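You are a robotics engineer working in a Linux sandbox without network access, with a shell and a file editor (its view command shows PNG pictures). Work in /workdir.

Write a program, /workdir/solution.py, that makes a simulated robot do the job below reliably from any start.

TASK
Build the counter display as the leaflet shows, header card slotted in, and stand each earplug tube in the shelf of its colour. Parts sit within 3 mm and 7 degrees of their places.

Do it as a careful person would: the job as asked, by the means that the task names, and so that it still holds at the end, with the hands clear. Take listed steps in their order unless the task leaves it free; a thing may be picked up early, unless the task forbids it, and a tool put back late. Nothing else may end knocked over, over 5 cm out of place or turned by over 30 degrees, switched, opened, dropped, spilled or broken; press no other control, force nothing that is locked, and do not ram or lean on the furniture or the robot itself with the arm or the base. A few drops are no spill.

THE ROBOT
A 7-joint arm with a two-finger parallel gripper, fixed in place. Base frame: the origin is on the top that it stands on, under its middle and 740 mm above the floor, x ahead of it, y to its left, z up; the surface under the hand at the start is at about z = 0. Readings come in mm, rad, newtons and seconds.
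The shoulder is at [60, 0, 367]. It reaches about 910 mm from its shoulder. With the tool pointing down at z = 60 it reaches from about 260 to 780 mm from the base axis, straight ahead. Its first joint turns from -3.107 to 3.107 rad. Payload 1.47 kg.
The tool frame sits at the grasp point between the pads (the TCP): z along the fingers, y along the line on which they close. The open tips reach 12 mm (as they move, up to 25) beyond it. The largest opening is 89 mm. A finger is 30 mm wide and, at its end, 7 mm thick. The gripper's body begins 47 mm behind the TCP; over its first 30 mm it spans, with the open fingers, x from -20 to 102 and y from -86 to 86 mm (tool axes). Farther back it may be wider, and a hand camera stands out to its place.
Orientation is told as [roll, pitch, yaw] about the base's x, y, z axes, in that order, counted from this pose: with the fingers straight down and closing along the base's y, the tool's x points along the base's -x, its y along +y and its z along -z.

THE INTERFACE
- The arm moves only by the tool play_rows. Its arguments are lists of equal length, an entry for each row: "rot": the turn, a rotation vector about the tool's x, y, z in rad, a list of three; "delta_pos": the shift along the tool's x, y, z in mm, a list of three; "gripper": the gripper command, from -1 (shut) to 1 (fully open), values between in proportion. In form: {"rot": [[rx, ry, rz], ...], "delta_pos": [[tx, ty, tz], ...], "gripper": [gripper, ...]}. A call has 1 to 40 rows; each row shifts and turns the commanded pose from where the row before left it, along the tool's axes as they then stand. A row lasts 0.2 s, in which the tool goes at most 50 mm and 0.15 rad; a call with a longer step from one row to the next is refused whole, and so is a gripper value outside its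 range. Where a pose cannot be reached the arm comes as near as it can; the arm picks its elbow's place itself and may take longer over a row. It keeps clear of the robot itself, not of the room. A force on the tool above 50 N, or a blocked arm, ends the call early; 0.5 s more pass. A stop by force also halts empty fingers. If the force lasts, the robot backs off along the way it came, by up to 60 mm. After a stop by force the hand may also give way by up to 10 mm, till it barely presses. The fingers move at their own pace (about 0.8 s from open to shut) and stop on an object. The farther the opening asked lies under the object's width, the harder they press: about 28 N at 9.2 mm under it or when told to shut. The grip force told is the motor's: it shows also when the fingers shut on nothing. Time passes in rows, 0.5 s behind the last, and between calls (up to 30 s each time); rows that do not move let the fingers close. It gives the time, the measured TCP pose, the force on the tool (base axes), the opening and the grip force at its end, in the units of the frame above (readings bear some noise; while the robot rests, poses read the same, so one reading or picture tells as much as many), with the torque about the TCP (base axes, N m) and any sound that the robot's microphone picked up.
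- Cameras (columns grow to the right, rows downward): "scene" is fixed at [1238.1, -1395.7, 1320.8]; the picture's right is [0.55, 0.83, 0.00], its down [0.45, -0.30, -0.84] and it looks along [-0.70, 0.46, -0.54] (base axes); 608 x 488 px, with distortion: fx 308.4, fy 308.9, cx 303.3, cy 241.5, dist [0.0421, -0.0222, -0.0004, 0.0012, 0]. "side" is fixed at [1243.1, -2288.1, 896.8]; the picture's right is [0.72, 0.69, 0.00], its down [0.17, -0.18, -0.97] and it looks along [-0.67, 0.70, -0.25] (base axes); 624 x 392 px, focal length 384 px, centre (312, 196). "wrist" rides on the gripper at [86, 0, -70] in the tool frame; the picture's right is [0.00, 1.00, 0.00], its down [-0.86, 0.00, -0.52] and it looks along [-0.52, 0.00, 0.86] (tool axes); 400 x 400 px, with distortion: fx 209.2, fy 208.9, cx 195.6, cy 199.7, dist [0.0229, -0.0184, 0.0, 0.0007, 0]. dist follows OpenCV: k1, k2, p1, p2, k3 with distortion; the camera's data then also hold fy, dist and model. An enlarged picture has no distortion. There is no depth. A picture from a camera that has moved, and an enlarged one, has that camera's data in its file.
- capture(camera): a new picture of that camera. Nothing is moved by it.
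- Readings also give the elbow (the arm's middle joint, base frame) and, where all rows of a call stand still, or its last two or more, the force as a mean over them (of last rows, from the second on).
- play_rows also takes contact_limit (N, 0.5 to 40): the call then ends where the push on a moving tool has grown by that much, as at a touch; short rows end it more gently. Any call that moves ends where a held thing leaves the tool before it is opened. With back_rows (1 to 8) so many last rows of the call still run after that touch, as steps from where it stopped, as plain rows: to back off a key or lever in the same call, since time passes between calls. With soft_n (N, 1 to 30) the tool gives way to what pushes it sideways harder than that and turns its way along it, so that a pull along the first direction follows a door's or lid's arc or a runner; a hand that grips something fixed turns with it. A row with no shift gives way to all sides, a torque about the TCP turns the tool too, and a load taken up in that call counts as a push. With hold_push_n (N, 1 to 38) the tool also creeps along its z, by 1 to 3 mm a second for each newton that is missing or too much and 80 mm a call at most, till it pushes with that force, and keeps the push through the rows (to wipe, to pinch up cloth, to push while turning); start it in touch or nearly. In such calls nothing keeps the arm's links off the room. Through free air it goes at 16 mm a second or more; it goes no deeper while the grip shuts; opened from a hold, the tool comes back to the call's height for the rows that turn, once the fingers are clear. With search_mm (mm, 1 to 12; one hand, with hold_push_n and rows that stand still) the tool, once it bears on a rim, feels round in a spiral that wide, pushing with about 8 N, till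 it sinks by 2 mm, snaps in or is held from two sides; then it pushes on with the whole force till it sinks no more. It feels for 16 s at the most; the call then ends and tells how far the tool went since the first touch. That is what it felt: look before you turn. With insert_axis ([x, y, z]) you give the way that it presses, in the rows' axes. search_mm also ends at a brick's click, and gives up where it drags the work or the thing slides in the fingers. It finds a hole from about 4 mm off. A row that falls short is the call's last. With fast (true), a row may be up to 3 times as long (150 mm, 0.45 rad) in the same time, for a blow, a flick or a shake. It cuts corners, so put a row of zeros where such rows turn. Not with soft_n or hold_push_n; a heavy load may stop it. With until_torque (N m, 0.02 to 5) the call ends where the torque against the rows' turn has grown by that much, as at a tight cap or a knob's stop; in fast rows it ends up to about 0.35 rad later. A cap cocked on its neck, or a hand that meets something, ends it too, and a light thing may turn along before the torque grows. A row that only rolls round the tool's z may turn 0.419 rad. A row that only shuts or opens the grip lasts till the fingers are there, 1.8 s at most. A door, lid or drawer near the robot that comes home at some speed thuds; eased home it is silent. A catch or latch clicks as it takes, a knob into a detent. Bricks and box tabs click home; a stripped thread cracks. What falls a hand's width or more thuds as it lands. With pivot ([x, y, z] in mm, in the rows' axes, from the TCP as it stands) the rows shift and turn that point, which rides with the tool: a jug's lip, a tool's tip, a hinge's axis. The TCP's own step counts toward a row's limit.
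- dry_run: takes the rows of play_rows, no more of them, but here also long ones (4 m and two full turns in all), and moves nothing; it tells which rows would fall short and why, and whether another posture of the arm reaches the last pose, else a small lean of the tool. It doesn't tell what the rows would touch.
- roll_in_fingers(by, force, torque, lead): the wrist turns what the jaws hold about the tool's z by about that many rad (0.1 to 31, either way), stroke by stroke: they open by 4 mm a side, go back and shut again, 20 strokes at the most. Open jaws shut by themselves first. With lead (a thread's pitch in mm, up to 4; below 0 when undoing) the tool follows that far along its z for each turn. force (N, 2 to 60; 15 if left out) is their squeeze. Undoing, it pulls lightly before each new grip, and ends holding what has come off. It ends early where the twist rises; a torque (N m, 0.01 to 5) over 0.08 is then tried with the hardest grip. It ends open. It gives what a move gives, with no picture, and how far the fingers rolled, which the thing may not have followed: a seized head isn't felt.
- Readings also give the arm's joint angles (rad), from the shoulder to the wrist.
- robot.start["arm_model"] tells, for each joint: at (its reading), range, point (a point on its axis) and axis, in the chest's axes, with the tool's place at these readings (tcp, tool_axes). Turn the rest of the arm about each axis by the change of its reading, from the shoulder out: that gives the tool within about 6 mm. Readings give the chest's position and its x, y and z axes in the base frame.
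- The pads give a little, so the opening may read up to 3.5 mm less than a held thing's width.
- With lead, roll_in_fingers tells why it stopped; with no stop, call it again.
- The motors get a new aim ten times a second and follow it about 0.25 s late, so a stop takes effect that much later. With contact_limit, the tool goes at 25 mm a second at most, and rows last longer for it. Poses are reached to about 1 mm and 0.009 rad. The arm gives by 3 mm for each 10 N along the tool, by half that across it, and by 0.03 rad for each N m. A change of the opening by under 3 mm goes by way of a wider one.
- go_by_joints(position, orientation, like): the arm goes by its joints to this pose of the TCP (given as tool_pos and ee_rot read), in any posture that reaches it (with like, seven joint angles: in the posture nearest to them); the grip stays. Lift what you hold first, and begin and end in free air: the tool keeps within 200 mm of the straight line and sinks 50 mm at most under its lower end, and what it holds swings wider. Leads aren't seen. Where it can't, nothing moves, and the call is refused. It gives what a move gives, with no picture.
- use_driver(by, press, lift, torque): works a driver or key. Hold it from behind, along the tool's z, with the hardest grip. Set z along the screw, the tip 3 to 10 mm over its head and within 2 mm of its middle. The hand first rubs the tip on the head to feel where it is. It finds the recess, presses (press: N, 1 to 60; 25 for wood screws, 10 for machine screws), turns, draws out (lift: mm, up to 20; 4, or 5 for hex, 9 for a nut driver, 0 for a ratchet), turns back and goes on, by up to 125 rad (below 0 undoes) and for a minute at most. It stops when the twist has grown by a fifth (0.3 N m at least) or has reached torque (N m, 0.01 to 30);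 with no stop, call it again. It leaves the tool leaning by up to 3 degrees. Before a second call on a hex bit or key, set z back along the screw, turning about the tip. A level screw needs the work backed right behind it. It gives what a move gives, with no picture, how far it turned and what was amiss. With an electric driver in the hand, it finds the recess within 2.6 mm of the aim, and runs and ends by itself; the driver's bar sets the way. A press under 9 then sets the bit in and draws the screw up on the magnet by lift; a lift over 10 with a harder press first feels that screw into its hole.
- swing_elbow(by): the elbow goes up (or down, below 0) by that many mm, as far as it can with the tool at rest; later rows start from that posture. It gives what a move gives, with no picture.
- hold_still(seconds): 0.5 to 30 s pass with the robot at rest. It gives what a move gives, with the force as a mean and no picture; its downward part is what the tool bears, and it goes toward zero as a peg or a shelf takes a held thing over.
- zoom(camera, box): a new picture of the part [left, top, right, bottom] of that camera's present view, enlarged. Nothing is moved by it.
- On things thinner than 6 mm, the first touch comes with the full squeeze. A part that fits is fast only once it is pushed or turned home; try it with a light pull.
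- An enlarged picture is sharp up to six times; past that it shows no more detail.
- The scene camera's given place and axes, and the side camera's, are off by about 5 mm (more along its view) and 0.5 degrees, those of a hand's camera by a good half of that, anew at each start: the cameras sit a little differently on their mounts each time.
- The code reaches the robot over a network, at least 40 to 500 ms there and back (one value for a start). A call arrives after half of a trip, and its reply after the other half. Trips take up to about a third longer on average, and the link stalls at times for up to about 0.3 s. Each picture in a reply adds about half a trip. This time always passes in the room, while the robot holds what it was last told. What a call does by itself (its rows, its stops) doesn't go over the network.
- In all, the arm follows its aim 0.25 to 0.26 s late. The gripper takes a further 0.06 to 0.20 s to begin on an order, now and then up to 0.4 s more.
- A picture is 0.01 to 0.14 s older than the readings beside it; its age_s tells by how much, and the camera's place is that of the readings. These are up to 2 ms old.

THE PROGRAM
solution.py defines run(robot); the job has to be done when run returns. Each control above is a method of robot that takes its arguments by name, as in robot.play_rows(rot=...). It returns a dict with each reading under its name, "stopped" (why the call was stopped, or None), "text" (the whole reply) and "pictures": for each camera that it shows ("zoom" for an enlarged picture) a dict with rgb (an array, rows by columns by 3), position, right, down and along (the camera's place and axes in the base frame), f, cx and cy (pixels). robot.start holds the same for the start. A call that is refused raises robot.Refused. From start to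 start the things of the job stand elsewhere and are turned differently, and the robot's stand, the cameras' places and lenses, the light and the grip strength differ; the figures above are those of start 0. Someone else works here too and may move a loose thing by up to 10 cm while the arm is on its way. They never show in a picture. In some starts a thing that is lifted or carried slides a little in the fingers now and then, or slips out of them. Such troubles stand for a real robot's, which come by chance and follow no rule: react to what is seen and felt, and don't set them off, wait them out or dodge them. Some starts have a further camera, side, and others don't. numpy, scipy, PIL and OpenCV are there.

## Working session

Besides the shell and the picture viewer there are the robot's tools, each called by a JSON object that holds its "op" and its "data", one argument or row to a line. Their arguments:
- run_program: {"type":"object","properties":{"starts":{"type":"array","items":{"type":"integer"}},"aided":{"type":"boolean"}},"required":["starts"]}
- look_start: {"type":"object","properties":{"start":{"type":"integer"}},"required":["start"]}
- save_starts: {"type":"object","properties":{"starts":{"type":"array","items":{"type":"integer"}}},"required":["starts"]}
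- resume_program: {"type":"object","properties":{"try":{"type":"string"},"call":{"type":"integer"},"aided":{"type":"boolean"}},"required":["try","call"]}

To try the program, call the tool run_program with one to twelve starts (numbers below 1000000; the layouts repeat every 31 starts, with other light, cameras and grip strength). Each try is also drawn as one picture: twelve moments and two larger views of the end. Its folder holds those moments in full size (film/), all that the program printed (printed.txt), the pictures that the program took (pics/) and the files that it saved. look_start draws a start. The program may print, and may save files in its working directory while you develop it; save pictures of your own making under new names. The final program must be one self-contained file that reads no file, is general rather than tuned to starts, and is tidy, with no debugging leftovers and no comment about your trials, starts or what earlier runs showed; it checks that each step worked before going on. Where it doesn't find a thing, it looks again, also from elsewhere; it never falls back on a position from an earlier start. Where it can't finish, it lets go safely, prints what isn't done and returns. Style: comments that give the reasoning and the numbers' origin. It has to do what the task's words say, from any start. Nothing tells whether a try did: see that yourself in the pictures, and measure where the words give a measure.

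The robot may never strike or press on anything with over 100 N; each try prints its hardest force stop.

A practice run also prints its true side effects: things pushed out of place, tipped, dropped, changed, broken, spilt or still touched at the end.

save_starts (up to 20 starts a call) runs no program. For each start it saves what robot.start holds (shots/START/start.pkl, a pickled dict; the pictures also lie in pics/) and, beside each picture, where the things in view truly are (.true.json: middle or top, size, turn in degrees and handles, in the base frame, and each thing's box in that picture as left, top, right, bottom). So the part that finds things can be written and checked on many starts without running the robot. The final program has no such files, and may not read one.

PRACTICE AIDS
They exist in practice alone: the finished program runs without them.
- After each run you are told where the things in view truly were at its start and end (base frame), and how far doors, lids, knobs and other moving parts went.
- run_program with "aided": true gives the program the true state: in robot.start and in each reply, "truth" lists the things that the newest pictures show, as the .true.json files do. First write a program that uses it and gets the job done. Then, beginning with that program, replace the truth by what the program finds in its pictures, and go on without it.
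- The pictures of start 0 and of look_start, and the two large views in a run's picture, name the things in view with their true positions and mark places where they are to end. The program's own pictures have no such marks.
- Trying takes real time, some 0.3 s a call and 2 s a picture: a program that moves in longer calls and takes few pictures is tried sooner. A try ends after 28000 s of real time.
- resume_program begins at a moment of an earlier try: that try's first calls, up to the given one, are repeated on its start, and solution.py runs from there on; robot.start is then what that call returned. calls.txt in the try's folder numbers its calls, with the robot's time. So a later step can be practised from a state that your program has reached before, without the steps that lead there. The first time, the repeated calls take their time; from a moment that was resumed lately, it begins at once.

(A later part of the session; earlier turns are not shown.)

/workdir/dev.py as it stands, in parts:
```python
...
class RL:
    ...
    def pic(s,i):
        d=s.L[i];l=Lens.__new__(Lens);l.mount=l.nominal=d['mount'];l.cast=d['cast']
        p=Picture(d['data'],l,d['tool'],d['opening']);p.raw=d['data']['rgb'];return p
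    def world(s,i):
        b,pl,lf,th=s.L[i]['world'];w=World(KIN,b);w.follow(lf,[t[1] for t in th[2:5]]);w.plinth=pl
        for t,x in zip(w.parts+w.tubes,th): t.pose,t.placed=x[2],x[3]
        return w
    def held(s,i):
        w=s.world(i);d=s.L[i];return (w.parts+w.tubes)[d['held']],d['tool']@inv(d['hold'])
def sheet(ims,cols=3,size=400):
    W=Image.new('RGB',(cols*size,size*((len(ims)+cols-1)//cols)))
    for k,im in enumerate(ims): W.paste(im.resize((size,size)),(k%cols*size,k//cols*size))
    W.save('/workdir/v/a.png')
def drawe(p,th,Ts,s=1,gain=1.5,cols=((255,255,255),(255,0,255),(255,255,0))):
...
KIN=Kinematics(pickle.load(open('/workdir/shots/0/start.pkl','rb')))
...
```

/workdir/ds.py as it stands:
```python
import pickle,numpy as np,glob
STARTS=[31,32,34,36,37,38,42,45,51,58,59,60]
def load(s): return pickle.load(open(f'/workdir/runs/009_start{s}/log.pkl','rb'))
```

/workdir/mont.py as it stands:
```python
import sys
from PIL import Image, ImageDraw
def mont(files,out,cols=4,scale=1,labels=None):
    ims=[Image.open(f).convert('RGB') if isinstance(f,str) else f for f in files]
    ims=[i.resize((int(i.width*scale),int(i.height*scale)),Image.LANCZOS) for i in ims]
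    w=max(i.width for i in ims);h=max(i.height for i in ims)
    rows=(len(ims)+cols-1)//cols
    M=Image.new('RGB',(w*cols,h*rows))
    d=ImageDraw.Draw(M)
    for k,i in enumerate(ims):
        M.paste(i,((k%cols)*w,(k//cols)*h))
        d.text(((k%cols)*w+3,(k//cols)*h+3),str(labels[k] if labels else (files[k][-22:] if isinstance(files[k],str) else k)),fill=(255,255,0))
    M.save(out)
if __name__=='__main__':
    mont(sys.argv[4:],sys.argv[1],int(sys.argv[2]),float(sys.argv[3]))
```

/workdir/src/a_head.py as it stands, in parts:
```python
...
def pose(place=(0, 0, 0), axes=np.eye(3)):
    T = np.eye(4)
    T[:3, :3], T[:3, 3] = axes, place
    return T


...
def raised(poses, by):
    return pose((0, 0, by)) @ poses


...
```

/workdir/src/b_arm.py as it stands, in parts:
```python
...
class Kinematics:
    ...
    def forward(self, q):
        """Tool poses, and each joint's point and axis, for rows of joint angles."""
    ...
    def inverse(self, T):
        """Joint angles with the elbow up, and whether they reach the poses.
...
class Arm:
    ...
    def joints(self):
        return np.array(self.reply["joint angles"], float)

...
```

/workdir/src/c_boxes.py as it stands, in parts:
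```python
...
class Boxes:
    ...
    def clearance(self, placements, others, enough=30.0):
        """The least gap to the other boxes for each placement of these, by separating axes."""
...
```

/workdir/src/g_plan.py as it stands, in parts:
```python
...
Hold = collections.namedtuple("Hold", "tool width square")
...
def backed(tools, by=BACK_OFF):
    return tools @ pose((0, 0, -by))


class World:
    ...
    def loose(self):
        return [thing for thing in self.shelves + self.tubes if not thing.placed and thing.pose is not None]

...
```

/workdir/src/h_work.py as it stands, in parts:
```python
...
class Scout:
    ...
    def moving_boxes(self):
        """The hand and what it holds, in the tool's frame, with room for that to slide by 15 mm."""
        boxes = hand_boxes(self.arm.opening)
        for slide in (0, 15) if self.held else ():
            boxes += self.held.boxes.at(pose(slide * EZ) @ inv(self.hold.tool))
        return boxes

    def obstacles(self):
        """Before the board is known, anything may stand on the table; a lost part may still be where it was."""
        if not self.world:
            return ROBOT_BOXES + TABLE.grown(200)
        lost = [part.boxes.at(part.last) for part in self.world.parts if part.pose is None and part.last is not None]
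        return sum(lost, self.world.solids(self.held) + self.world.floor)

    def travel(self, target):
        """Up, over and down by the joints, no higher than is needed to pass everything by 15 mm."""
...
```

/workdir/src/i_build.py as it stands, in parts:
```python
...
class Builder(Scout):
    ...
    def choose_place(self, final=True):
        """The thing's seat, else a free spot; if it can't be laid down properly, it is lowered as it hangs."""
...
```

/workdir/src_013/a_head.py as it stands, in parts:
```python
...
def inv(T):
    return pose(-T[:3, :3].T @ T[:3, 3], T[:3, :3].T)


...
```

```bash
cd /workdir && cat > t.py <<'E'
from dev import *
class A:
    kinematics=KIN
    def jump(s,T,q): print('   jump',T[:3,3].round(),q.round(2))
def trial(run,i,kind,k,lift=35):
    r=RL(run);w=r.world(i);d=r.L[i];s=Builder.__new__(Builder);s.world=w;s.arm=a=A()
    th=min([t for t in w.loose() if isinstance(t,kind)],key=lambda t:np.linalg.norm(t.pose[:3,3]-backed(d['tool'],-55)[:3,3]))
    tool=backed(d['tool'],-55);s.held=th;s.hold=Hold(inv(th.pose)@tool,k,True);a.opening=k;s.aside=False
    a.aim=raised(tool,lift);a.joints=KIN.inverse(a.aim)[0][0]
    pl=s.choose_place();tg=raised(pl.pose@s.hold.tool,th.depth+30)
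    mv,ob=s.moving_boxes(),s.obstacles()
    print(run,'start',a.joints.round(2),'goal',KIN.inverse(tg)[0][0].round(2))
    for n,T in (('start',a.aim),('goal',tg)):
        Ts=np.array([raised(T,h) for h in (0,25,55,90,140,200)]);q,ok=KIN.inverse(Ts)
        print(n,mv.clearance(Ts,ob,15).round(1),ok,q[:,6].round(2),q[:,2].round(2),mv.clearance(KIN.forward(q)[0],ob,15).round(1))
        print('  between',[round(mv.clearance(KIN.forward(np.linspace(q[0],x,30))[0],ob,15).min(),1) for x in q])
    try: s.travel(tg)
    except Failed as e: print(e)
trial('015_start107',81,Tube,18);trial('015_start112',30,Shelf,34);trial('015_start104',38,Shelf,34)
r=RL('015_start104');th,T=r.held(39);th2,T2=r.held(40)
print([t for t in r.L[40]['truth'] if 'shelf' in t['name']][-1],T2[:3,3], KIN.inverse(r.L[39]['tool'])[0])
sheet([drawe(r.pic(39),th,[T]),drawe(r.pic(40),th2,[T2])])
E
python3 t.py
```

```text
015_start107 start [ 0.43  0.12  0.    2.75 -1.95  0.45 -0.45] goal [-0.34 -0.14  0.    2.9   1.41  0.55  0.71]
start [ 6.6  2.5  2.5  3.8 12.2 15. ] [ True  True  True  True  True  True] [-0.45 -0.62 -0.84 -1.14 -1.49 -1.73] [0. 0. 0. 0. 0. 0.] [ 6.6  2.5  2.5  3.8 12.2 15. ]
  between [np.float64(6.6), np.float64(2.4), np.float64(2.1), np.float64(2.3), np.float64(-2.1), np.float64(-0.1)]
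goal [-0.1  8.6 12.9 15.  15.  15. ] [ True  True  True  True  True  True] [0.71 0.89 1.08 1.25 1.42 1.55] [0. 0. 0. 0. 0. 0.] [-0.1  8.6 12.9 15.  15.  15. ]
  between [np.float64(-0.1), np.float64(-0.6), np.float64(-1.0), np.float64(-1.5), np.float64(-5.0), np.float64(-5.4)]
there is no free way
015_start112 start [-1.46  0.57  0.    2.12  0.    0.45 -0.06] goal [-0.52 -0.28  0.    2.88 -0.    0.54  1.06]
start [15. 15. 15. 15. 15. 15.] [ True  True  True  True  True  True] [-0.06 -0.06 -0.06 -0.06 -0.06 -0.06] [0. 0. 0. 0. 0. 0.] [15. 15. 15. 15. 15. 15.]
  between [np.float64(15.0), np.float64(15.0), np.float64(15.0), np.float64(15.0), np.float64(15.0), np.float64(15.0)]
goal [ 2.  2. 15. 15. 15. 15.] [ True  True  True  True  True  True] [1.06 1.06 1.06 1.06 1.06 1.06] [0. 0. 0. 0. 0. 0.] [ 2.  2. 15. 15. 15. 15.]
  between [np.float64(2.0), np.float64(1.7), np.float64(0.5), np.float64(-1.1), np.float64(-3.1), np.float64(-4.3)]
there is no free way
015_start104 start [-1.09  0.33  0.    2.53 -0.01  0.28 -2.66] goal [-0.45 -0.32  0.    2.91  0.    0.54  1.12]
start [15. 15. 15. 15. 15. 15.] [ True  True  True  True  True  True] [-2.66 -2.66 -2.66 -2.66 -2.66 -2.66] [0. 0. 0. 0. 0. 0.] [15. 15. 15. 15. 15. 15.]
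  between [np.float64(15.0), np.float64(15.0), np.float64(15.0), np.float64(15.0), np.float64(15.0), np.float64(15.0)]
goal [ 2.  2. 15. 15. 15. 15.] [ True  True  True  True  True  True] [1.12 1.12 1.12 1.12 1.12 1.12] [0. 0. 0. 0. 0. 0.] [ 2.  2. 15. 15. 15. 15.]
  between [np.float64(2.0), np.float64(1.6), np.float64(0.3), np.float64(-1.4), np.float64(-3.5), np.float64(-4.7)]
there is no free way
{'name': 'display shelf', 'centre': [318.0, -124.0, 158.0], 'size': [180.0, 34.0, 15.0], 'yaw': -90.0, 'tilt': 2, 'foot_top_z': [150.0, 167.0]} [ 318.16 -123.74  135.91] [[-0.44 -0.31  0.    2.91 -0.    0.54 -2.01]]
```

View /workdir/v/a.png

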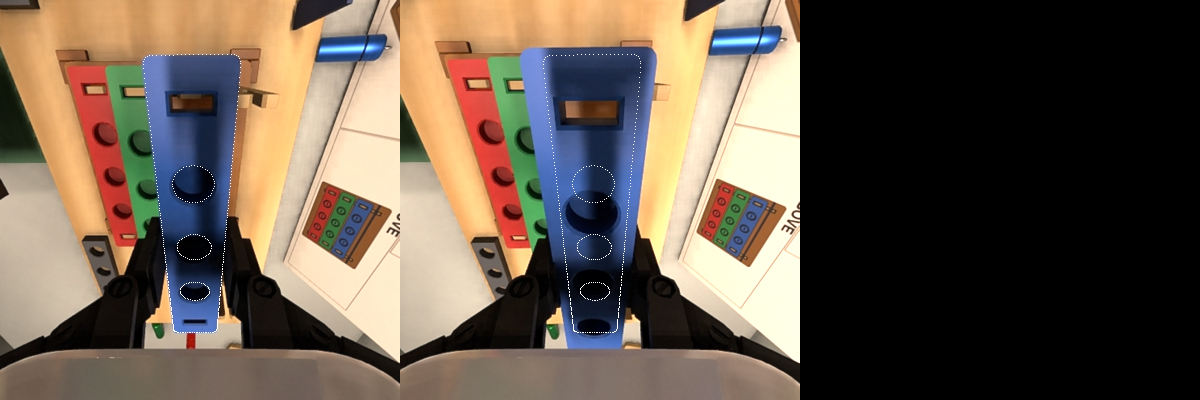

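```bash
cd /workdir && ls && wc -l src/*.py
```

```text
__pycache__
build.sh
det.py
dev.py
drops.py
ds.py
feas.py
lg.sh
lib0.py
lint.py
mont.py
o0.txt
o1.txt
ortho.py
pics
runs
shots
solution.py
src
src_013
start0
sub.py
summ.py
t.py
t2.py
t3.py
t4.py
tab.py
v
   101 src/a_head.py
   157 src/b_arm.py
    71 src/c_boxes.py
   210 src/d_vision.py
   115 src/d_wedges.py
   154 src/e_parts.py
   171 src/f_find.py
   339 src/g_plan.py
   214 src/h_work.py
   211 src/i_build.py
    82 src/j_run.py
    43 src/t1.py
    54 src/t2.py
    40 src/t3.py
    38 src/t4.py
    17 src/t5.py
   114 src/z_dev.py
  2131 total
Run014 lessons: programs run on THIS machine (4GB, 2 cores) -> keep RSS small; inv by transpose blew up (scale) -> np.linalg.inv; lost placed card -> hand hit it (need ghosts); side in-hand false solution (use all edges + pads must overlap)
```

```bash
cd /workdir && cat src/a_head.py src/b_arm.py
```

```text
"""Builds the counter display and fills it with the earplug tubes."""
import collections
import functools
import itertools

import cv2
import numpy as np
from numpy.linalg import inv
from scipy import ndimage
from scipy.spatial.transform import Rotation

# ---------------------------------------------------------------------------
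# Geometry helpers.  Lengths are mm, angles rad; a pose is a 4 x 4 matrix.
# ---------------------------------------------------------------------------
EX, EY, EZ = np.eye(3)
TOOL_DOWN = np.diag([-1.0, 1.0, -1.0])  # the tool's axes at roll = pitch = yaw = 0


def turn(vector):
    return Rotation.from_rotvec(vector).as_matrix()


def turn_of(matrix):
    return Rotation.from_matrix(matrix[..., :3, :3]).as_rotvec()


def turning(start, end):
    """The shortest turn from one direction to another."""
    axis = np.cross(start, end)
    return turn(unit(axis) * np.arctan2(np.linalg.norm(axis), start @ end))


def pose(place=(0, 0, 0), axes=np.eye(3)):
    T = np.eye(4)
    T[:3, :3], T[:3, 3] = axes, place
    return T


def apply(T, points):
    return np.asarray(points, float) @ T[:3, :3].T + T[:3, 3]


def placed(poses, points):
    """The points under each of the poses."""
    return points @ poses[:, :3, :3].transpose(0, 2, 1) + poses[:, None, :3, 3]


def moved(poses, shifts, turns, pivots):
    """The poses, or copies of one pose, each turned about its pivot and then shifted."""
    motions = np.tile(np.eye(4), (len(turns), 1, 1))
    motions[:, :3, :3] = turn(turns)
    motions[:, :3, 3] = shifts + pivots - (motions[:, :3, :3] @ np.asarray(pivots, float)[..., None])[..., 0]
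    return motions @ poses


def shifted(T, by):
    return pose(T[:3, 3] + by, T[:3, :3])


def raised(poses, by):
    return pose((0, 0, by)) @ poses


def unit(v):
    return v / np.maximum(np.linalg.norm(v, axis=-1, keepdims=True), 1e-9)


def gap(A, B):
    """Distance and angle between two poses."""
    return np.linalg.norm(A[:3, 3] - B[:3, 3]), np.linalg.norm(turn_of(inv(A) @ B))


def between(A, B, share):
    return pose(A[:3, 3] + share * (B[:3, 3] - A[:3, 3]), A[:3, :3] @ turn(share * turn_of(inv(A) @ B)))


def level(x, y, yaw, z=0.0):
    return pose((x, y, z), turn(EZ * yaw))


def grid(*axes):
    return np.stack(np.meshgrid(*axes, indexing="ij"), -1)


def tool_axes(heading, tilt=0.0, roll=0.0):
    """Fingers down with the camera's side towards `heading`; tilt > 0 raises the camera's side."""
    return turn(EZ * (heading + np.pi)) @ turn(EY * tilt) @ turn(EX * roll) @ TOOL_DOWN


class Failed(Exception):
    """A step did not work; the caller may try it in another way."""


class NoWay(Failed):
    """The hand can't get to a pose; it has touched nothing."""


class Dropped(Failed):
    """The held thing has left the fingers."""


# ---------------------------------------------------------------------------
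# The arm
# ---------------------------------------------------------------------------
FULL_OPENING = 89.0
STRETCH = np.array([0.7] * 6 + [1.6])  # the most that each joint turns in one move by the joints


def tip_reach(opening):
    """How far the tips stand beyond the TCP: they swing on 55 mm links, from 12 mm to 25 mm."""
    return np.sqrt(55.0 ** 2 - (opening / 2 - 9.0) ** 2) - 30.0


class Kinematics:
    """The arm's model from robot.start, for many poses at once."""

    def __init__(self, start):
        model, chest = start["arm_model"], np.array(start["chest position"], float)
        self.zero, self.limits = np.array(model["at"]), np.array(model["range"])
        self.points, self.axes = np.array(model["point"]) + chest, unit(np.array(model["axis"]))
        self.tool = pose(np.array(model["tcp"]) + chest,
                         Rotation.from_matrix(np.array(model["tool_axes"]).T).as_matrix())

    def forward(self, q):
        """Tool poses, and each joint's point and axis, for rows of joint angles."""
        R, t = np.tile(np.eye(3), (len(q), 1, 1)), np.zeros((len(q), 3))
        points, axes = [], []
        for i in range(7):
            points.append(R @ self.points[i] + t)
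            axes.append(R @ self.axes[i])
            R = R @ turn(np.outer(q[:, i] - self.zero[i], self.axes[i]))
            t = points[-1] - R @ self.points[i]
        T = np.tile(np.eye(4), (len(q), 1, 1))
        T[:, :3, :3], T[:, :3, 3] = R, t
        return T @ self.tool, np.stack(points, 1), np.stack(axes, 1)

    def inverse(self, T):
        """Joint angles with the elbow up, and whether they reach the poses.

        Joint 3 stays at zero, unless the elbow has to swing because joint 7 is at the end of its range."""
        T = np.reshape(T, (-1, 4, 4))
        wrist = T[:, :3, 3] - 247 * T[:, :3, 2]  # joint 6 lies 247 mm behind the TCP
        bearing = np.arctan2(wrist[:, 1], wrist[:, 0] - self.points[0, 0])
        q = np.tile([0, 0.2, 0, 1.9, 0, 1.0, 0], (len(T), 1))
        q[:, 0] = bearing
        q[:, 6] = bearing - np.arctan2(-T[:, 1, 1], -T[:, 0, 1]) - 1.5 * np.pi
        reached = self.solve(T, q, np.arange(len(T)), [0, 1, 3, 4, 5, 6])
        q[:, 6] = (q[:, 6] + np.pi) % (2 * np.pi) - np.pi
        end = self.limits[6, 1] - 0.1
        beyond = np.flatnonzero(reached & (np.abs(q[:, 6]) > end))
        q[:, 6] = np.clip(q[:, 6], -end, end)
        reached[beyond] = self.solve(T, q, beyond, [0, 1, 2, 3, 4, 5])[beyond]
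        return q, reached

    def solve(self, T, q, rows, free):
        """Damped Newton steps on the given rows and joints of q; 300 mm count as 1 rad."""
        reached = np.zeros(len(T), bool)
        for _ in range(30):
            if not len(rows):
                break
            F, points, axes = self.forward(q[rows])
            miss = np.hstack([(T[rows] - F)[:, :3, 3] / 300,
                              turn_of(T[rows, :3, :3] @ F[:, :3, :3].transpose(0, 2, 1))])
            J = np.concatenate([np.cross(axes, F[:, None, :3, 3] - points) / 300, axes], 2)[:, free]
            step = np.linalg.solve(J @ J.transpose(0, 2, 1) + 2e-4 * np.eye(6), J @ miss[..., None])[..., 0]
            q[np.ix_(rows, free)] += step * np.minimum(1, 0.5 / (np.abs(step).max(1, keepdims=True) + 1e-9))
            q[:, :6] = np.clip(q[:, :6], self.limits[:6, 0] + 0.02, self.limits[:6, 1] - 0.02)
            reached[rows] = np.linalg.norm(miss, axis=1) < 1e-3
            rows = rows[~reached[rows]]
        return reached


class Arm:
    """Moves the tool to poses in the base frame and keeps the newest readings."""

    def __init__(self, robot):
        self.robot, self.reply = robot, robot.start
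        self.kinematics = Kinematics(robot.start)
        self.grip = 1.0
        self.holding = None   # the width of the thing in the fingers
        self.aim = self.tool  # the commanded pose, from which rows count

    @property
    def tool(self):
        return pose(self.reply["tool_pos"], Rotation.from_euler("xyz", self.reply["ee_rot"]).as_matrix() @ TOOL_DOWN)

    @property
    def joints(self):
        return np.array(self.reply["joint angles"], float)

    @property
    def opening(self):
        return self.reply["opening"]

    @property
    def force(self):
        return np.array(self.reply["force"], float)

    def play(self, poses, rest=0, **options):
        """Runs one row for each pose, then `rest` rows that stand still; tells why it stopped early."""
        poses = list(poses) or [self.aim]
        poses += poses[-1:] * rest
        for first in range(0, len(poses), 40):
            part = poses[first:first + 40]
            steps = [inv(A) @ B for A, B in zip([self.aim] + part, part)]
            self.reply = self.robot.play_rows(rot=[turn_of(S).tolist() for S in steps],
                                              delta_pos=[S[:3, 3].tolist() for S in steps],
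                                              gripper=[self.grip] * len(steps), **options)
            stopped = self.reply["stopped"]
            far, turned = gap(part[-1], self.tool)
            self.aim = part[-1]
            if stopped or far > 6 or turned > 0.04 or "hold_push_n" in options:
                self.aim = self.tool
            self.check_hold()
            if stopped:
                return stopped
        return None

    def steps(self, waypoints, step=40.0):
        """Rows along straight lines, within the 50 mm and 0.15 rad that a row may take."""
        rows, here = [], self.aim
        for there in waypoints:
            far, turned = gap(here, there)
            count = max(1, int(np.ceil(max(far / step, turned / 0.13))))
            rows += [between(here, there, (i + 1) / count) for i in range(count)]
            here = there
        return rows

    def move(self, *waypoints, step=40.0, rest=0, **options):
        return self.play(self.steps(waypoints, step), rest, **options)

    def jump(self, target, like):
        """Goes by the joints: this lands more exactly than rows and undoes any drift of the elbow."""
        like = np.clip(like, *self.kinematics.limits.T)
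        try:
            self.reply = self.robot.go_by_joints(
                position=target[:3, 3].tolist(), like=like.tolist(),
                orientation=Rotation.from_matrix(target[:3, :3] @ TOOL_DOWN).as_euler("xyz").tolist())
        except self.robot.Refused as refusal:
            raise NoWay(f"a move by the joints was refused: {refusal}")
        stopped = self.reply["stopped"]
        self.aim = self.tool if stopped else target
        self.check_hold()
        if stopped:  # up, away from whatever was met
            self.move(raised(self.aim, 100), contact_limit=10)
            raise Failed(f"a move was stopped: {stopped}")

    def check_hold(self):
        if self.holding and self.opening < 0.4 * self.holding:
            self.holding = None
            raise Dropped("it slipped out of the fingers")

    def open_to(self, opening):
        self.holding = None
        self.grip = float(np.clip(2 * opening / FULL_OPENING - 1, -1, 1))
        self.play([self.aim], rest=2)
```

```bash
cd /workdir && cat src/c_boxes.py src/d_vision.py src/d_wedges.py
```

```text
# ---------------------------------------------------------------------------
# Solids.  Everything that can be touched or can hide something is a set of boxes.
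# ---------------------------------------------------------------------------
SIGNS = np.array(list(itertools.product((-1.0, 1.0), repeat=3)))


class Boxes:
    def __init__(self, poses, halves):
        self.poses, self.halves = np.reshape(poses, (-1, 4, 4)), np.reshape(halves, (-1, 3))

    @staticmethod
    def of(*spans):
        """From (x0, x1, y0, y1, z0, z1) for each box."""
        spans = np.reshape(spans, (-1, 3, 2)).astype(float)
        return Boxes([pose(s.mean(1)) for s in spans], np.abs(spans[..., 1] - spans[..., 0]) / 2)

    def at(self, T):
        return Boxes(T @ self.poses, self.halves)

    def grown(self, by):
        return Boxes(self.poses, self.halves + by)

    def __add__(self, other):
        return Boxes(np.concatenate([self.poses, other.poses]), np.concatenate([self.halves, other.halves]))

    def corners(self):
        return np.array([apply(T, SIGNS * half) for T, half in zip(self.poses, self.halves)])

    def distance(self, points):
        """From each point to each box; below zero inside."""
        local = np.einsum("nji,...nj->...ni", self.poses[:, :3, :3], points[..., None, :] - self.poses[:, :3, 3])
        over = np.abs(local) - self.halves
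        return np.linalg.norm(np.maximum(over, 0), axis=-1) + np.minimum(over.max(-1), 0)

    def clearance(self, placements, others, enough=30.0):
        """The least gap to the other boxes for each placement of these, by separating axes."""
        poses = np.asarray(placements)[:, None] @ self.poses
        radius = np.linalg.norm(self.halves, axis=1)[:, None]
        k, m, n = np.nonzero(others.distance(poses[..., :3, 3]) - radius < enough)
        A, B = poses[k, m, :3, :3].transpose(0, 2, 1), others.poses[n, :3, :3].transpose(0, 2, 1)
        axes = unit(np.concatenate([A, B, np.cross(A[:, :, None], B[:, None]).reshape(-1, 9, 3)], 1))
        apart = (np.abs(axes @ (poses[k, m, :3, 3] - others.poses[n, :3, 3])[..., None])
                 - np.abs(axes @ A.transpose(0, 2, 1)) @ self.halves[m, :, None]
                 - np.abs(axes @ B.transpose(0, 2, 1)) @ others.halves[n, :, None])[..., 0]
        apart[np.linalg.norm(axes, axis=2) < 0.5] = -np.inf  # parallel edges give no axis
        least = np.full(len(poses), float(enough))
        np.minimum.at(least, k, apart.max(1))
        return least


NOTHING = Boxes([], [])


def finger_boxes(opening):
    """Pads and links in the tool's frame, as measured in the cameras' pictures."""
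    inner, tip = opening / 2, tip_reach(opening)
    return Boxes.of(*[(-half, half, side * inner, side * (inner + thick), tip - low, tip - high)
                      for side in (-1, 1)
                      for half, thick, low, high in ((15.5, 7.5, 0, 39), (9, 15, 8, 40), (14, 20, 38, 53),
                                                     (14, 34, 53, 66), (15, max(42, 68 - inner), 63, 100))])


# The gripper's body, the box at its back, the camera with its stalk, and the wrist.
HAND_BODY = Boxes.of((-27, 27, -53, 53, -47, -85), (-40, 40, -56, 56, -85, -180), (-58, -30, -30, 30, -83, -123),
                     (72, 108, -18, 18, -60, -100), (30, 92, -13, 13, -88, -138), (-46, 46, -46, 46, -180, -295))


def hand_boxes(opening):
    return finger_boxes(opening) + HAND_BODY


# ---------------------------------------------------------------------------
# Pictures.  Only the wrist camera is used: it can go close, and its mounting
# error can be measured, since it stays the same however the hand is turned.
# ---------------------------------------------------------------------------
DIRECTIONS, FULL_EDGE = 8, 63  # in which a picture's edges are sorted; the strength of a perfect one


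def ramp(value, middle, width):
    return np.clip(0.5 + (value - middle) / width, 0, 1)


class Lens:
    """What all pictures share: the camera's pose on the tool and the colour cast."""

    def __init__(self, data, tool):
        axes = Rotation.from_matrix(np.array([data["right"], data["down"], data["along"]]).T).as_matrix()
        self.nominal = inv(tool) @ pose(data["position"], axes)
        self.mount, self.cast = self.nominal, np.zeros(2)

    def balance(self, pictures):
        """The table is grey and fills much of the view: its colour is the cast."""
        chroma = np.concatenate([p.chroma[p.light > 4] for p in pictures])
        for reach in (0.25, 0.12, 0.08, 0.08):
            self.cast = np.median(chroma[np.abs(chroma - self.cast).max(1) < reach], 0)
        for picture in pictures:
            picture.maps.clear()


class Picture:
    def __init__(self, data, lens, tool, opening):
        self.lens, self.tool, self.f = lens, tool, data["f"]
        self.centre = np.array([data["cx"], data["cy"]]) - 0.5  # counted from the first pixel's middle
        self.rgb = cv2.GaussianBlur(data["rgb"].astype(np.float32), (0, 0), 0.6)
        self.light, self.maps = np.log(self.rgb.mean(2) + 5), {}
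        self.hand = finger_boxes(opening).at(tool)

    @property
    def chroma(self):
        logs = np.log(self.rgb + 5)  # the offset keeps the grain of black things from counting as colour
        return logs[..., [0, 2]] - logs[..., 1:2]

    @property
    def camera(self):
        return self.tool @ self.lens.mount

    def project(self, points):
        """Pixels and depths."""
        p = apply(inv(self.camera), points)
        return self.centre + self.f * p[..., :2] / np.maximum(p[..., 2:], 1.0), p[..., 2]

    def feature(self, name):
        """A map that runs from 0 to 1 with how much a pixel looks like the named material.

        The limits lie midway between the materials' colours in log(R/G) and log(B/G)."""
        if name not in self.maps:
            r, b = np.moveaxis(self.chroma - self.lens.cast.astype(np.float32), 2, 0)
            self.maps[name] = {
                "red": lambda: ramp(np.minimum(r - 0.5, r + 0.6 * b - 0.38), 0, 0.2),
                "green": lambda: ramp(np.minimum.reduce([-r - 0.5 * b - 0.58, -r - 0.2, 0.1 - b]), 0, 0.16),
                "blue": lambda: ramp(np.minimum.reduce([b - r - 0.28, b - 0.08, 0.04 - r]), 0, 0.2),
                "wood": lambda: ramp(np.minimum.reduce([r - b - 0.25, r - 0.05, 0.25 - r - 0.6 * b]), 0, 0.16),
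                "warm": lambda: (self.rgb[..., 0] - self.rgb[..., 2]) / 60,
                "cold": lambda: (self.rgb[..., 2] - self.rgb[..., 0]) / 60,
                "brown": lambda: r / 0.12,
                "dark": lambda: -self.light / 0.35,
            }[name]().astype(np.float32)
        return self.maps[name]

    def edge_strength(self, reach):
        """For each direction, a map of how much more of an edge there is within `reach` pixels than all round.

        The maps are kept in bytes, with FULL_EDGE for a perfect edge, since there are many of them."""
        reach = int(round(1.6 ** round(np.log(reach) / np.log(1.6)))) if reach > 0.8 else 0
        if "edges" not in self.maps:
            logs = np.log(self.rgb + 12)
            gx, gy = (cv2.Sobel(logs, -1, *order, scale=1 / 8) for order in ((1, 0), (0, 1)))
            angles = 2 * np.pi * np.arange(DIRECTIONS, dtype=np.float32)[:, None, None] / DIRECTIONS
            power = (gx ** 2 + gy ** 2).sum(2)
            aligned = (np.cos(angles) * (gy ** 2 - gx ** 2).sum(2) - np.sin(angles) * 2 * (gx * gy).sum(2)) / (power + 1e-9)
            strength = ramp(aligned, 0.7, 0.4) * np.sqrt(power) / (np.sqrt(power) + 0.03)
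            self.maps["edges"] = np.rint(FULL_EDGE * strength).astype(np.uint8)
        if reach not in self.maps:
            disc = cv2.getStructuringElement(cv2.MORPH_ELLIPSE, (2 * (reach // 2) + 1,) * 2)
            near = [cv2.GaussianBlur(cv2.dilate(layer, disc).astype(np.float32), (0, 0), 0.5 + reach / 2)
                    for layer in self.maps["edges"]]
            above = np.array([layer - cv2.blur(layer, (6 * reach + 15,) * 2) for layer in near])
            self.maps[reach] = np.rint(above * (2 - 0.5 ** reach)).astype(np.int8)
        return self.maps[reach]

    @staticmethod
    def read(image, pixels, outside=np.nan):
        """The image's values at any pixels."""
        places = np.moveaxis(pixels[..., ::-1], -1, 0)
        if image.ndim == 3:
            return np.stack([Picture.read(image[..., c], pixels, outside) for c in range(image.shape[2])], -1)
        return ndimage.map_coordinates(image, places, order=1, cval=outside, prefilter=False)

    def depths(self, boxes):
        """The depth, for each pixel, of the nearest of the boxes and the hand itself."""
        boxes, size = boxes + self.hand, np.array(self.light.shape[::-1])
        nearest = np.full(self.light.shape, 1e4, np.float32)
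        nearest[int(max(0, self.centre[1] + 0.64 * self.f)):] = 0  # the camera's own housing
        for T, half, corners in zip(boxes.poses, boxes.halves, boxes.corners()):
            pixels, depth = self.project(corners)
            low, high = (np.clip(edge, 0, size).astype(int) for edge in (pixels.min(0), pixels.max(0) + 2))
            if depth.max() < 1 or (high <= low).any():
                continue
            view = (inv(T) @ self.camera).astype(np.float32)
            u, v = (((np.arange(low[i], high[i]) - self.centre[i]) / self.f).astype(np.float32) for i in (0, 1))
            enter, leave = 0, np.inf
            for row, reach in zip(view, half.astype(np.float32)):
                slope = 1 / (u * row[0] + v[:, None] * row[1] + row[2] + 1e-9)
                one, other = (-reach - row[3]) * slope, (reach - row[3]) * slope
                enter, leave = np.maximum(enter, np.minimum(one, other)), np.minimum(leave, np.maximum(one, other))
            window = nearest[low[1]:high[1], low[0]:high[0]]
            np.minimum(window, np.where(enter < leave, enter, np.inf), out=window)
        return ndimage.minimum_filter(nearest, 5)  # a little wider, for blur and small errors

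    def outline(self, corners, spacing):
        """Points along the outline of a convex solid, and the outward directions in the picture."""
        pixels, depth = self.project(corners)
        if depth.min() < 15:
            return np.zeros((0, 3)), np.zeros((0, 2))
        ring = cv2.convexHull(pixels.astype(np.float32), returnPoints=False)[:, 0]
        ring = np.append(ring, ring[0])
        run = np.append(0, np.cumsum(np.linalg.norm(np.diff(pixels[ring], axis=0), axis=1)))
        marks = np.arange(0.5, run[-1], max(2.0, spacing * self.f / depth.mean()))
        edge = np.searchsorted(run, marks) - 1
        share = ((marks - run[edge]) / (run[edge + 1] - run[edge]))[:, None]
        a, b = ring[edge], ring[edge + 1]
        return corners[a] + share * (corners[b] - corners[a]), unit(pixels[b] - pixels[a])[:, ::-1] * [1, -1]

    def edges(self, feature, pixels, outward, reach):
        """How far outward, within `reach` pixels, the feature ends; NaN where it doesn't."""
        offsets = np.arange(-np.ceil(reach) - 4, np.ceil(reach) + 5)
        line = pixels[:, None] + offsets[:, None] * outward[:, None]
        value, rgb = np.nan_to_num(self.read(self.feature(feature), line), nan=-99), self.read(self.rgb, line, 0)
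        fall = np.where(value[:, 6:-2] > -99, value[:, 2:-6] - value[:, 6:-2], 0)
        steep = np.linalg.norm(rgb[:, 2:] - rgb[:, :-2], axis=2)
        near = 1 - 0.4 * (offsets[4:-4] / (reach + 1)) ** 2
        best = (np.clip(fall, 0, 1) * near * steep[:, 3:-3] ** 0.3).argmax(1)
        # A colour limit is crossed off the true edge; the steepest change of the raw colour is not.
        around = best[:, None] + np.arange(1, 6)
        weight = np.take_along_axis(steep, around, 1) ** 3 + 1e-9
        found = (weight * offsets[around + 1]).sum(1) / weight.sum(1)
        return np.where(fall[np.arange(len(best)), best] > 0.4, found, np.nan)


class Fit(collections.namedtuple("Fit", "pose found sought")):
    """A pose, with how much of the thing's edges was found there and how much was sought."""

    @property
    def share(self):
        return self.found / np.maximum(self.sought, 1e-6)

    @property
    def score(self):
        return self.found - 0.08 * self.sought  # an edge that is missing counts against


def fit(pictures, shapes, guess, leeway, reaches=(6, 3, 1.5), hiding=NOTHING, lens_leeway=None, spacing=2.0):
    """Moves a thing so that its outlines lie on the edges in the pictures.

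    shapes: (feature, corners of a convex solid in the thing's frame).
    leeway: how far the thing may be from the guess, along and about its own axes.
    reaches: how far (mm) edges are sought, round by round.  With lens_leeway the camera's
    mounting error is fitted too.  Tells the pose and how much of the outline was found."""
    lens, T = pictures[0].lens, guess.copy()
    stiffness = 1 / np.append(leeway, [1e-6] * 6 if lens_leeway is None else lens_leeway) ** 2
    covers = [picture.depths(hiding) for picture in pictures]
    for reach in reaches:
        rows, misses, noises, sought = [], [], [], 0
        for picture, cover in zip(pictures, covers):
            for feature, corners in shapes:
                points, outward = picture.outline(apply(T, corners), spacing)
                pixels, depth = picture.project(points)
                seen = picture.read(cover, pixels, 0) > depth - 4
                if not seen.any():
                    continue
                points, outward, pixels, depth = points[seen], outward[seen], pixels[seen], depth[seen]
                scale = depth / picture.f
                found = picture.edges(feature, pixels, outward, max(2.0, reach / scale.mean()))
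                # An edge point spans a plane with the camera; the outline's point has to lie in it.
                plane = np.column_stack([outward, -((outward * (pixels - picture.centre)).sum(1) + found) / picture.f])
                plane, local = unit(plane), apply(inv(picture.camera), points)
                own = plane @ picture.camera[:3, :3].T @ guess[:3, :3]
                lever = (points - T[:3, 3]) @ guess[:3, :3]
                good = np.isfinite(found)
                rows.append(np.hstack([own, np.cross(lever, own), -plane, -np.cross(local, plane)])[good])
                misses.append((plane * local).sum(1)[good])
                noises.append(np.hypot(0.5 * scale, 0.15)[good])
                sought += len(points)
        if sum(map(len, misses)) < 8:
            return Fit(guess, 0, sought)
        rows, misses, noises = (np.concatenate(x) for x in (rows, misses, noises))
        offset, error = inv(guess) @ T, np.eye(4) if lens_leeway is None else inv(lens.nominal) @ lens.mount
        so_far = np.concatenate([offset[:3, 3], turn_of(offset), error[:3, 3], turn_of(error)])
        step = np.zeros(12)
        for slack in np.linspace(reach / 2, reach / 10, 6):
            # Neighbouring points err alike, so eight of them count as one.
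            weight = 1 / (8 * noises ** 2) / (1 + ((misses + rows @ step) / np.hypot(slack, noises)) ** 2) ** 2
            step = -np.linalg.solve(rows.T * weight @ rows + np.diag(stiffness),
                                    rows.T @ (weight * misses) + stiffness * so_far)
        T = guess @ pose(offset[:3, 3] + step[:3], turn(step[3:6]) @ offset[:3, :3])
        if lens_leeway is not None:
            lens.mount = lens.mount @ pose(step[6:9], turn(step[9:]))
    found = np.sum(np.abs(misses + rows @ step) < 2 * noises + 0.3)
    return Fit(T, found, sought)


# ---------------------------------------------------------------------------
# Matching a part's edges.  This needs no colour, so it also works in shade, for wood on wood,
# and for a thing that is half hidden between the fingers.
# ---------------------------------------------------------------------------
WIDE = 1000.0              # a face whose edges never seem to run together
FLAT = (1, 1, 0, 0, 0, 1)  # the freedom of a thing that slides on the table


def edge_points(starts, ends, faces, others, facing, spacing):
    """Rows of: point, direction, the normals of the two faces that meet there (as long as the faces are wide),
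    the least and the most of them that face the eye when the edge shows, and the length that the point stands for."""
    rows = []
    for start, end, face, other, limits in zip(starts, ends, faces, others, np.broadcast_to(facing, (len(starts), 2))):
        length = np.linalg.norm(end - start)
        count = int(np.ceil(length / spacing))
        rows += [[*start + (i + 0.5) / count * (end - start), *unit(end - start), *face, *other, *limits, length / count]
                 for i in range(count)]
    return np.array(rows, np.float32)


def walls(outline, z):
    """The sides of an anticlockwise outline: their starts, ends and outward normals."""
    starts = np.column_stack([outline, np.full(len(outline), z)])
    ends = np.roll(starts, -1, 0)
    return starts, ends, unit(np.cross(ends - starts, EZ))


def rim(outline, z, slopes, facing=(1, 2), spacing=3.0, widths=(WIDE, WIDE)):
    """An edge along the outline, between faces whose normals rise by these angles (degrees)."""
    starts, ends, outward = walls(outline, z)
    faces = [width * (np.cos(a) * outward + np.sin(a) * EZ) for a, width in zip(np.radians(slopes), widths)]
    return edge_points(starts, ends, *faces, facing, spacing)


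def uprights(outline, low, high, spacing=3.0):
    """The edges up a prism's wall.  Where the wall is round, only its silhouette shows."""
    starts, _, after = walls(outline, low)
    before = np.roll(after, 1, 0)
    bend = np.cross(before, after)[:, 2]
    return edge_points(starts, starts + (high - low) * EZ, WIDE * before, WIDE * after,
                       np.column_stack([1 + (bend < -0.6), 1 + (np.abs(bend) > 0.6)]), spacing)


def plate(outline, half, spacing, axes=np.eye(3)):
    """The edges of a plate, whose own x, y and z lie along the given axes."""
    outline = np.array(outline, float)
    rows = np.vstack([rim(outline, way * half, (0, way * 90), spacing=spacing, widths=(2 * half, WIDE)) for way in (1, -1)]
                     + [uprights(outline, -half, half, spacing)])
    rows[:, :12] = (rows[:, :12].reshape(-1, 3) @ axes).reshape(-1, 12)
    return rows


class EdgeSearch:
    """Rates poses of a thing by how well its edges lie on edges of the same direction in the pictures."""

    def __init__(self, pictures, thing, hiding=NOTHING, edges=None):
        self.pictures, self.thing, self.edges = pictures, thing, thing.edges if edges is None else edges
        self.covers = [picture.depths(hiding) for picture in pictures]
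        self.random = np.random.default_rng(0)

    def evidence(self, poses, reach):
        """For all poses at once: the length of edge (mm) that is found within `reach` mm, and the length sought."""
        every = max(1, int(reach))
        edges, found, sought = self.edges[::every], np.zeros(len(poses)), np.zeros(len(poses))
        points, directions, *faces = (edges[:, i:i + 3].T.copy() for i in (0, 3, 6, 9))
        for picture, cover in zip(self.pictures, self.covers):
            views = (inv(picture.camera) @ poses).astype(np.float32)
            pixels = picture.project(placed(poses[::1 + len(poses) // 50], self.thing.corners))[0].reshape(-1, 2)
            if (pixels.max(0) < 0).any() or (pixels.min(0) > cover.shape[::-1]).any():
                continue
            distance = max(60, np.median(views[:, 2, 3]))
            strength = picture.edge_strength(reach * picture.f / distance)
            for batch in np.array_split(np.arange(len(poses)), 1 + len(poses) * len(edges) // 30000):
                R, t = views[batch, :3, :3].transpose(1, 0, 2).copy(), views[batch, :3, 3].T[..., None]
                eye = -(R * t).sum(0)
                one, other = ((eye @ face - (face * points).sum(0)) / distance for face in faces)  # the faces' seeming widths
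                facing = (one > 0).astype(np.int8) + (other > 0)
                shown = np.flatnonzero((facing >= edges[:, 12]) & (facing <= edges[:, 13]))
                x, y, depth = (R @ points + t).reshape(3, -1).take(shown, 1)
                dx, dy, dz = (R @ directions).reshape(3, -1).take(shown, 1)
                x, y = x / np.maximum(depth, 1), y / np.maximum(depth, 1)
                dx, dy = dx - x * dz, dy - y * dz
                column, row = (np.rint(float(picture.centre[i]) + picture.f * v).astype(int) for i, v in enumerate((x, y)))
                seen = (column >= 0) & (column < cover.shape[1]) & (row >= 0) & (row < cover.shape[0]) & (depth > 15)
                pixel, (which, edge) = (row * cover.shape[1] + column) * seen, np.divmod(shown, len(edges))
                seen &= cover.take(pixel) > depth - 4
                length = seen * edges[:, 14].take(edge) * np.minimum(np.sqrt(dx * dx + dy * dy), 1) * every
                # The far edge of a face that is seen at a glance merges with the near one, and must not count again.
                length *= np.minimum(np.maximum(one, other).take(shown) / (2 * reach + 3 * distance / picture.f), 1) ** 2
                direction = np.rint(np.arctan2(dy, dx) * (DIRECTIONS / np.pi)).astype(int) % DIRECTIONS
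                found[batch] += np.bincount(which, length * strength.take(direction * cover.size + pixel), len(batch))
                sought[batch] += np.bincount(which, length, len(batch))
        return Fit(poses, found / FULL_EDGE, sought)

    def best(self, poses, reach, free=np.ones(6), axes=np.eye(3), penalty=lambda poses: 0):
        """Begins from the poses and, with a reach that shrinks to 0.3 mm, varies the best of them at random.

        free: how freely they shift along and turn about the given axes."""
        poses, free = np.reshape(poses, (-1, 4, 4)), np.asarray(free)
        for step in np.geomspace(reach, 0.3, 4 + int(3 * np.log(reach / 0.3))):
            fits = self.evidence(poses, step)
            order = np.argsort(penalty(poses) - fits.score)[:4000]
            best = Fit(*(field[order[0]] for field in fits))
            # Of poses that are alike only the best goes on, so that no one guess crowds out the others.
            cells = np.rint(placed(poses[order], self.thing.marks).reshape(len(order), -1) / (5 * step))
            unlike = np.sort(np.unique(cells, axis=0, return_index=True)[1])[:int(min(200, 8 + 50 * step))]
            poses = np.repeat(poses[order[unlike]], max(24, 300 // len(unlike)), 0)
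            noise = self.random.normal(0, 0.4 * step, (2, len(poses), 3))
            noise[:, ::len(poses) // len(unlike)] = 0
            spin = np.einsum("nij,nj->ni", poses[:, :3, :3], noise[1] / self.thing.sway)
            poses = moved(poses, (noise[0] * free[:3]) @ axes.T, (spin @ axes * free[3:]) @ axes.T,
                          placed(poses, self.thing.marks).mean(1))
        return best
```

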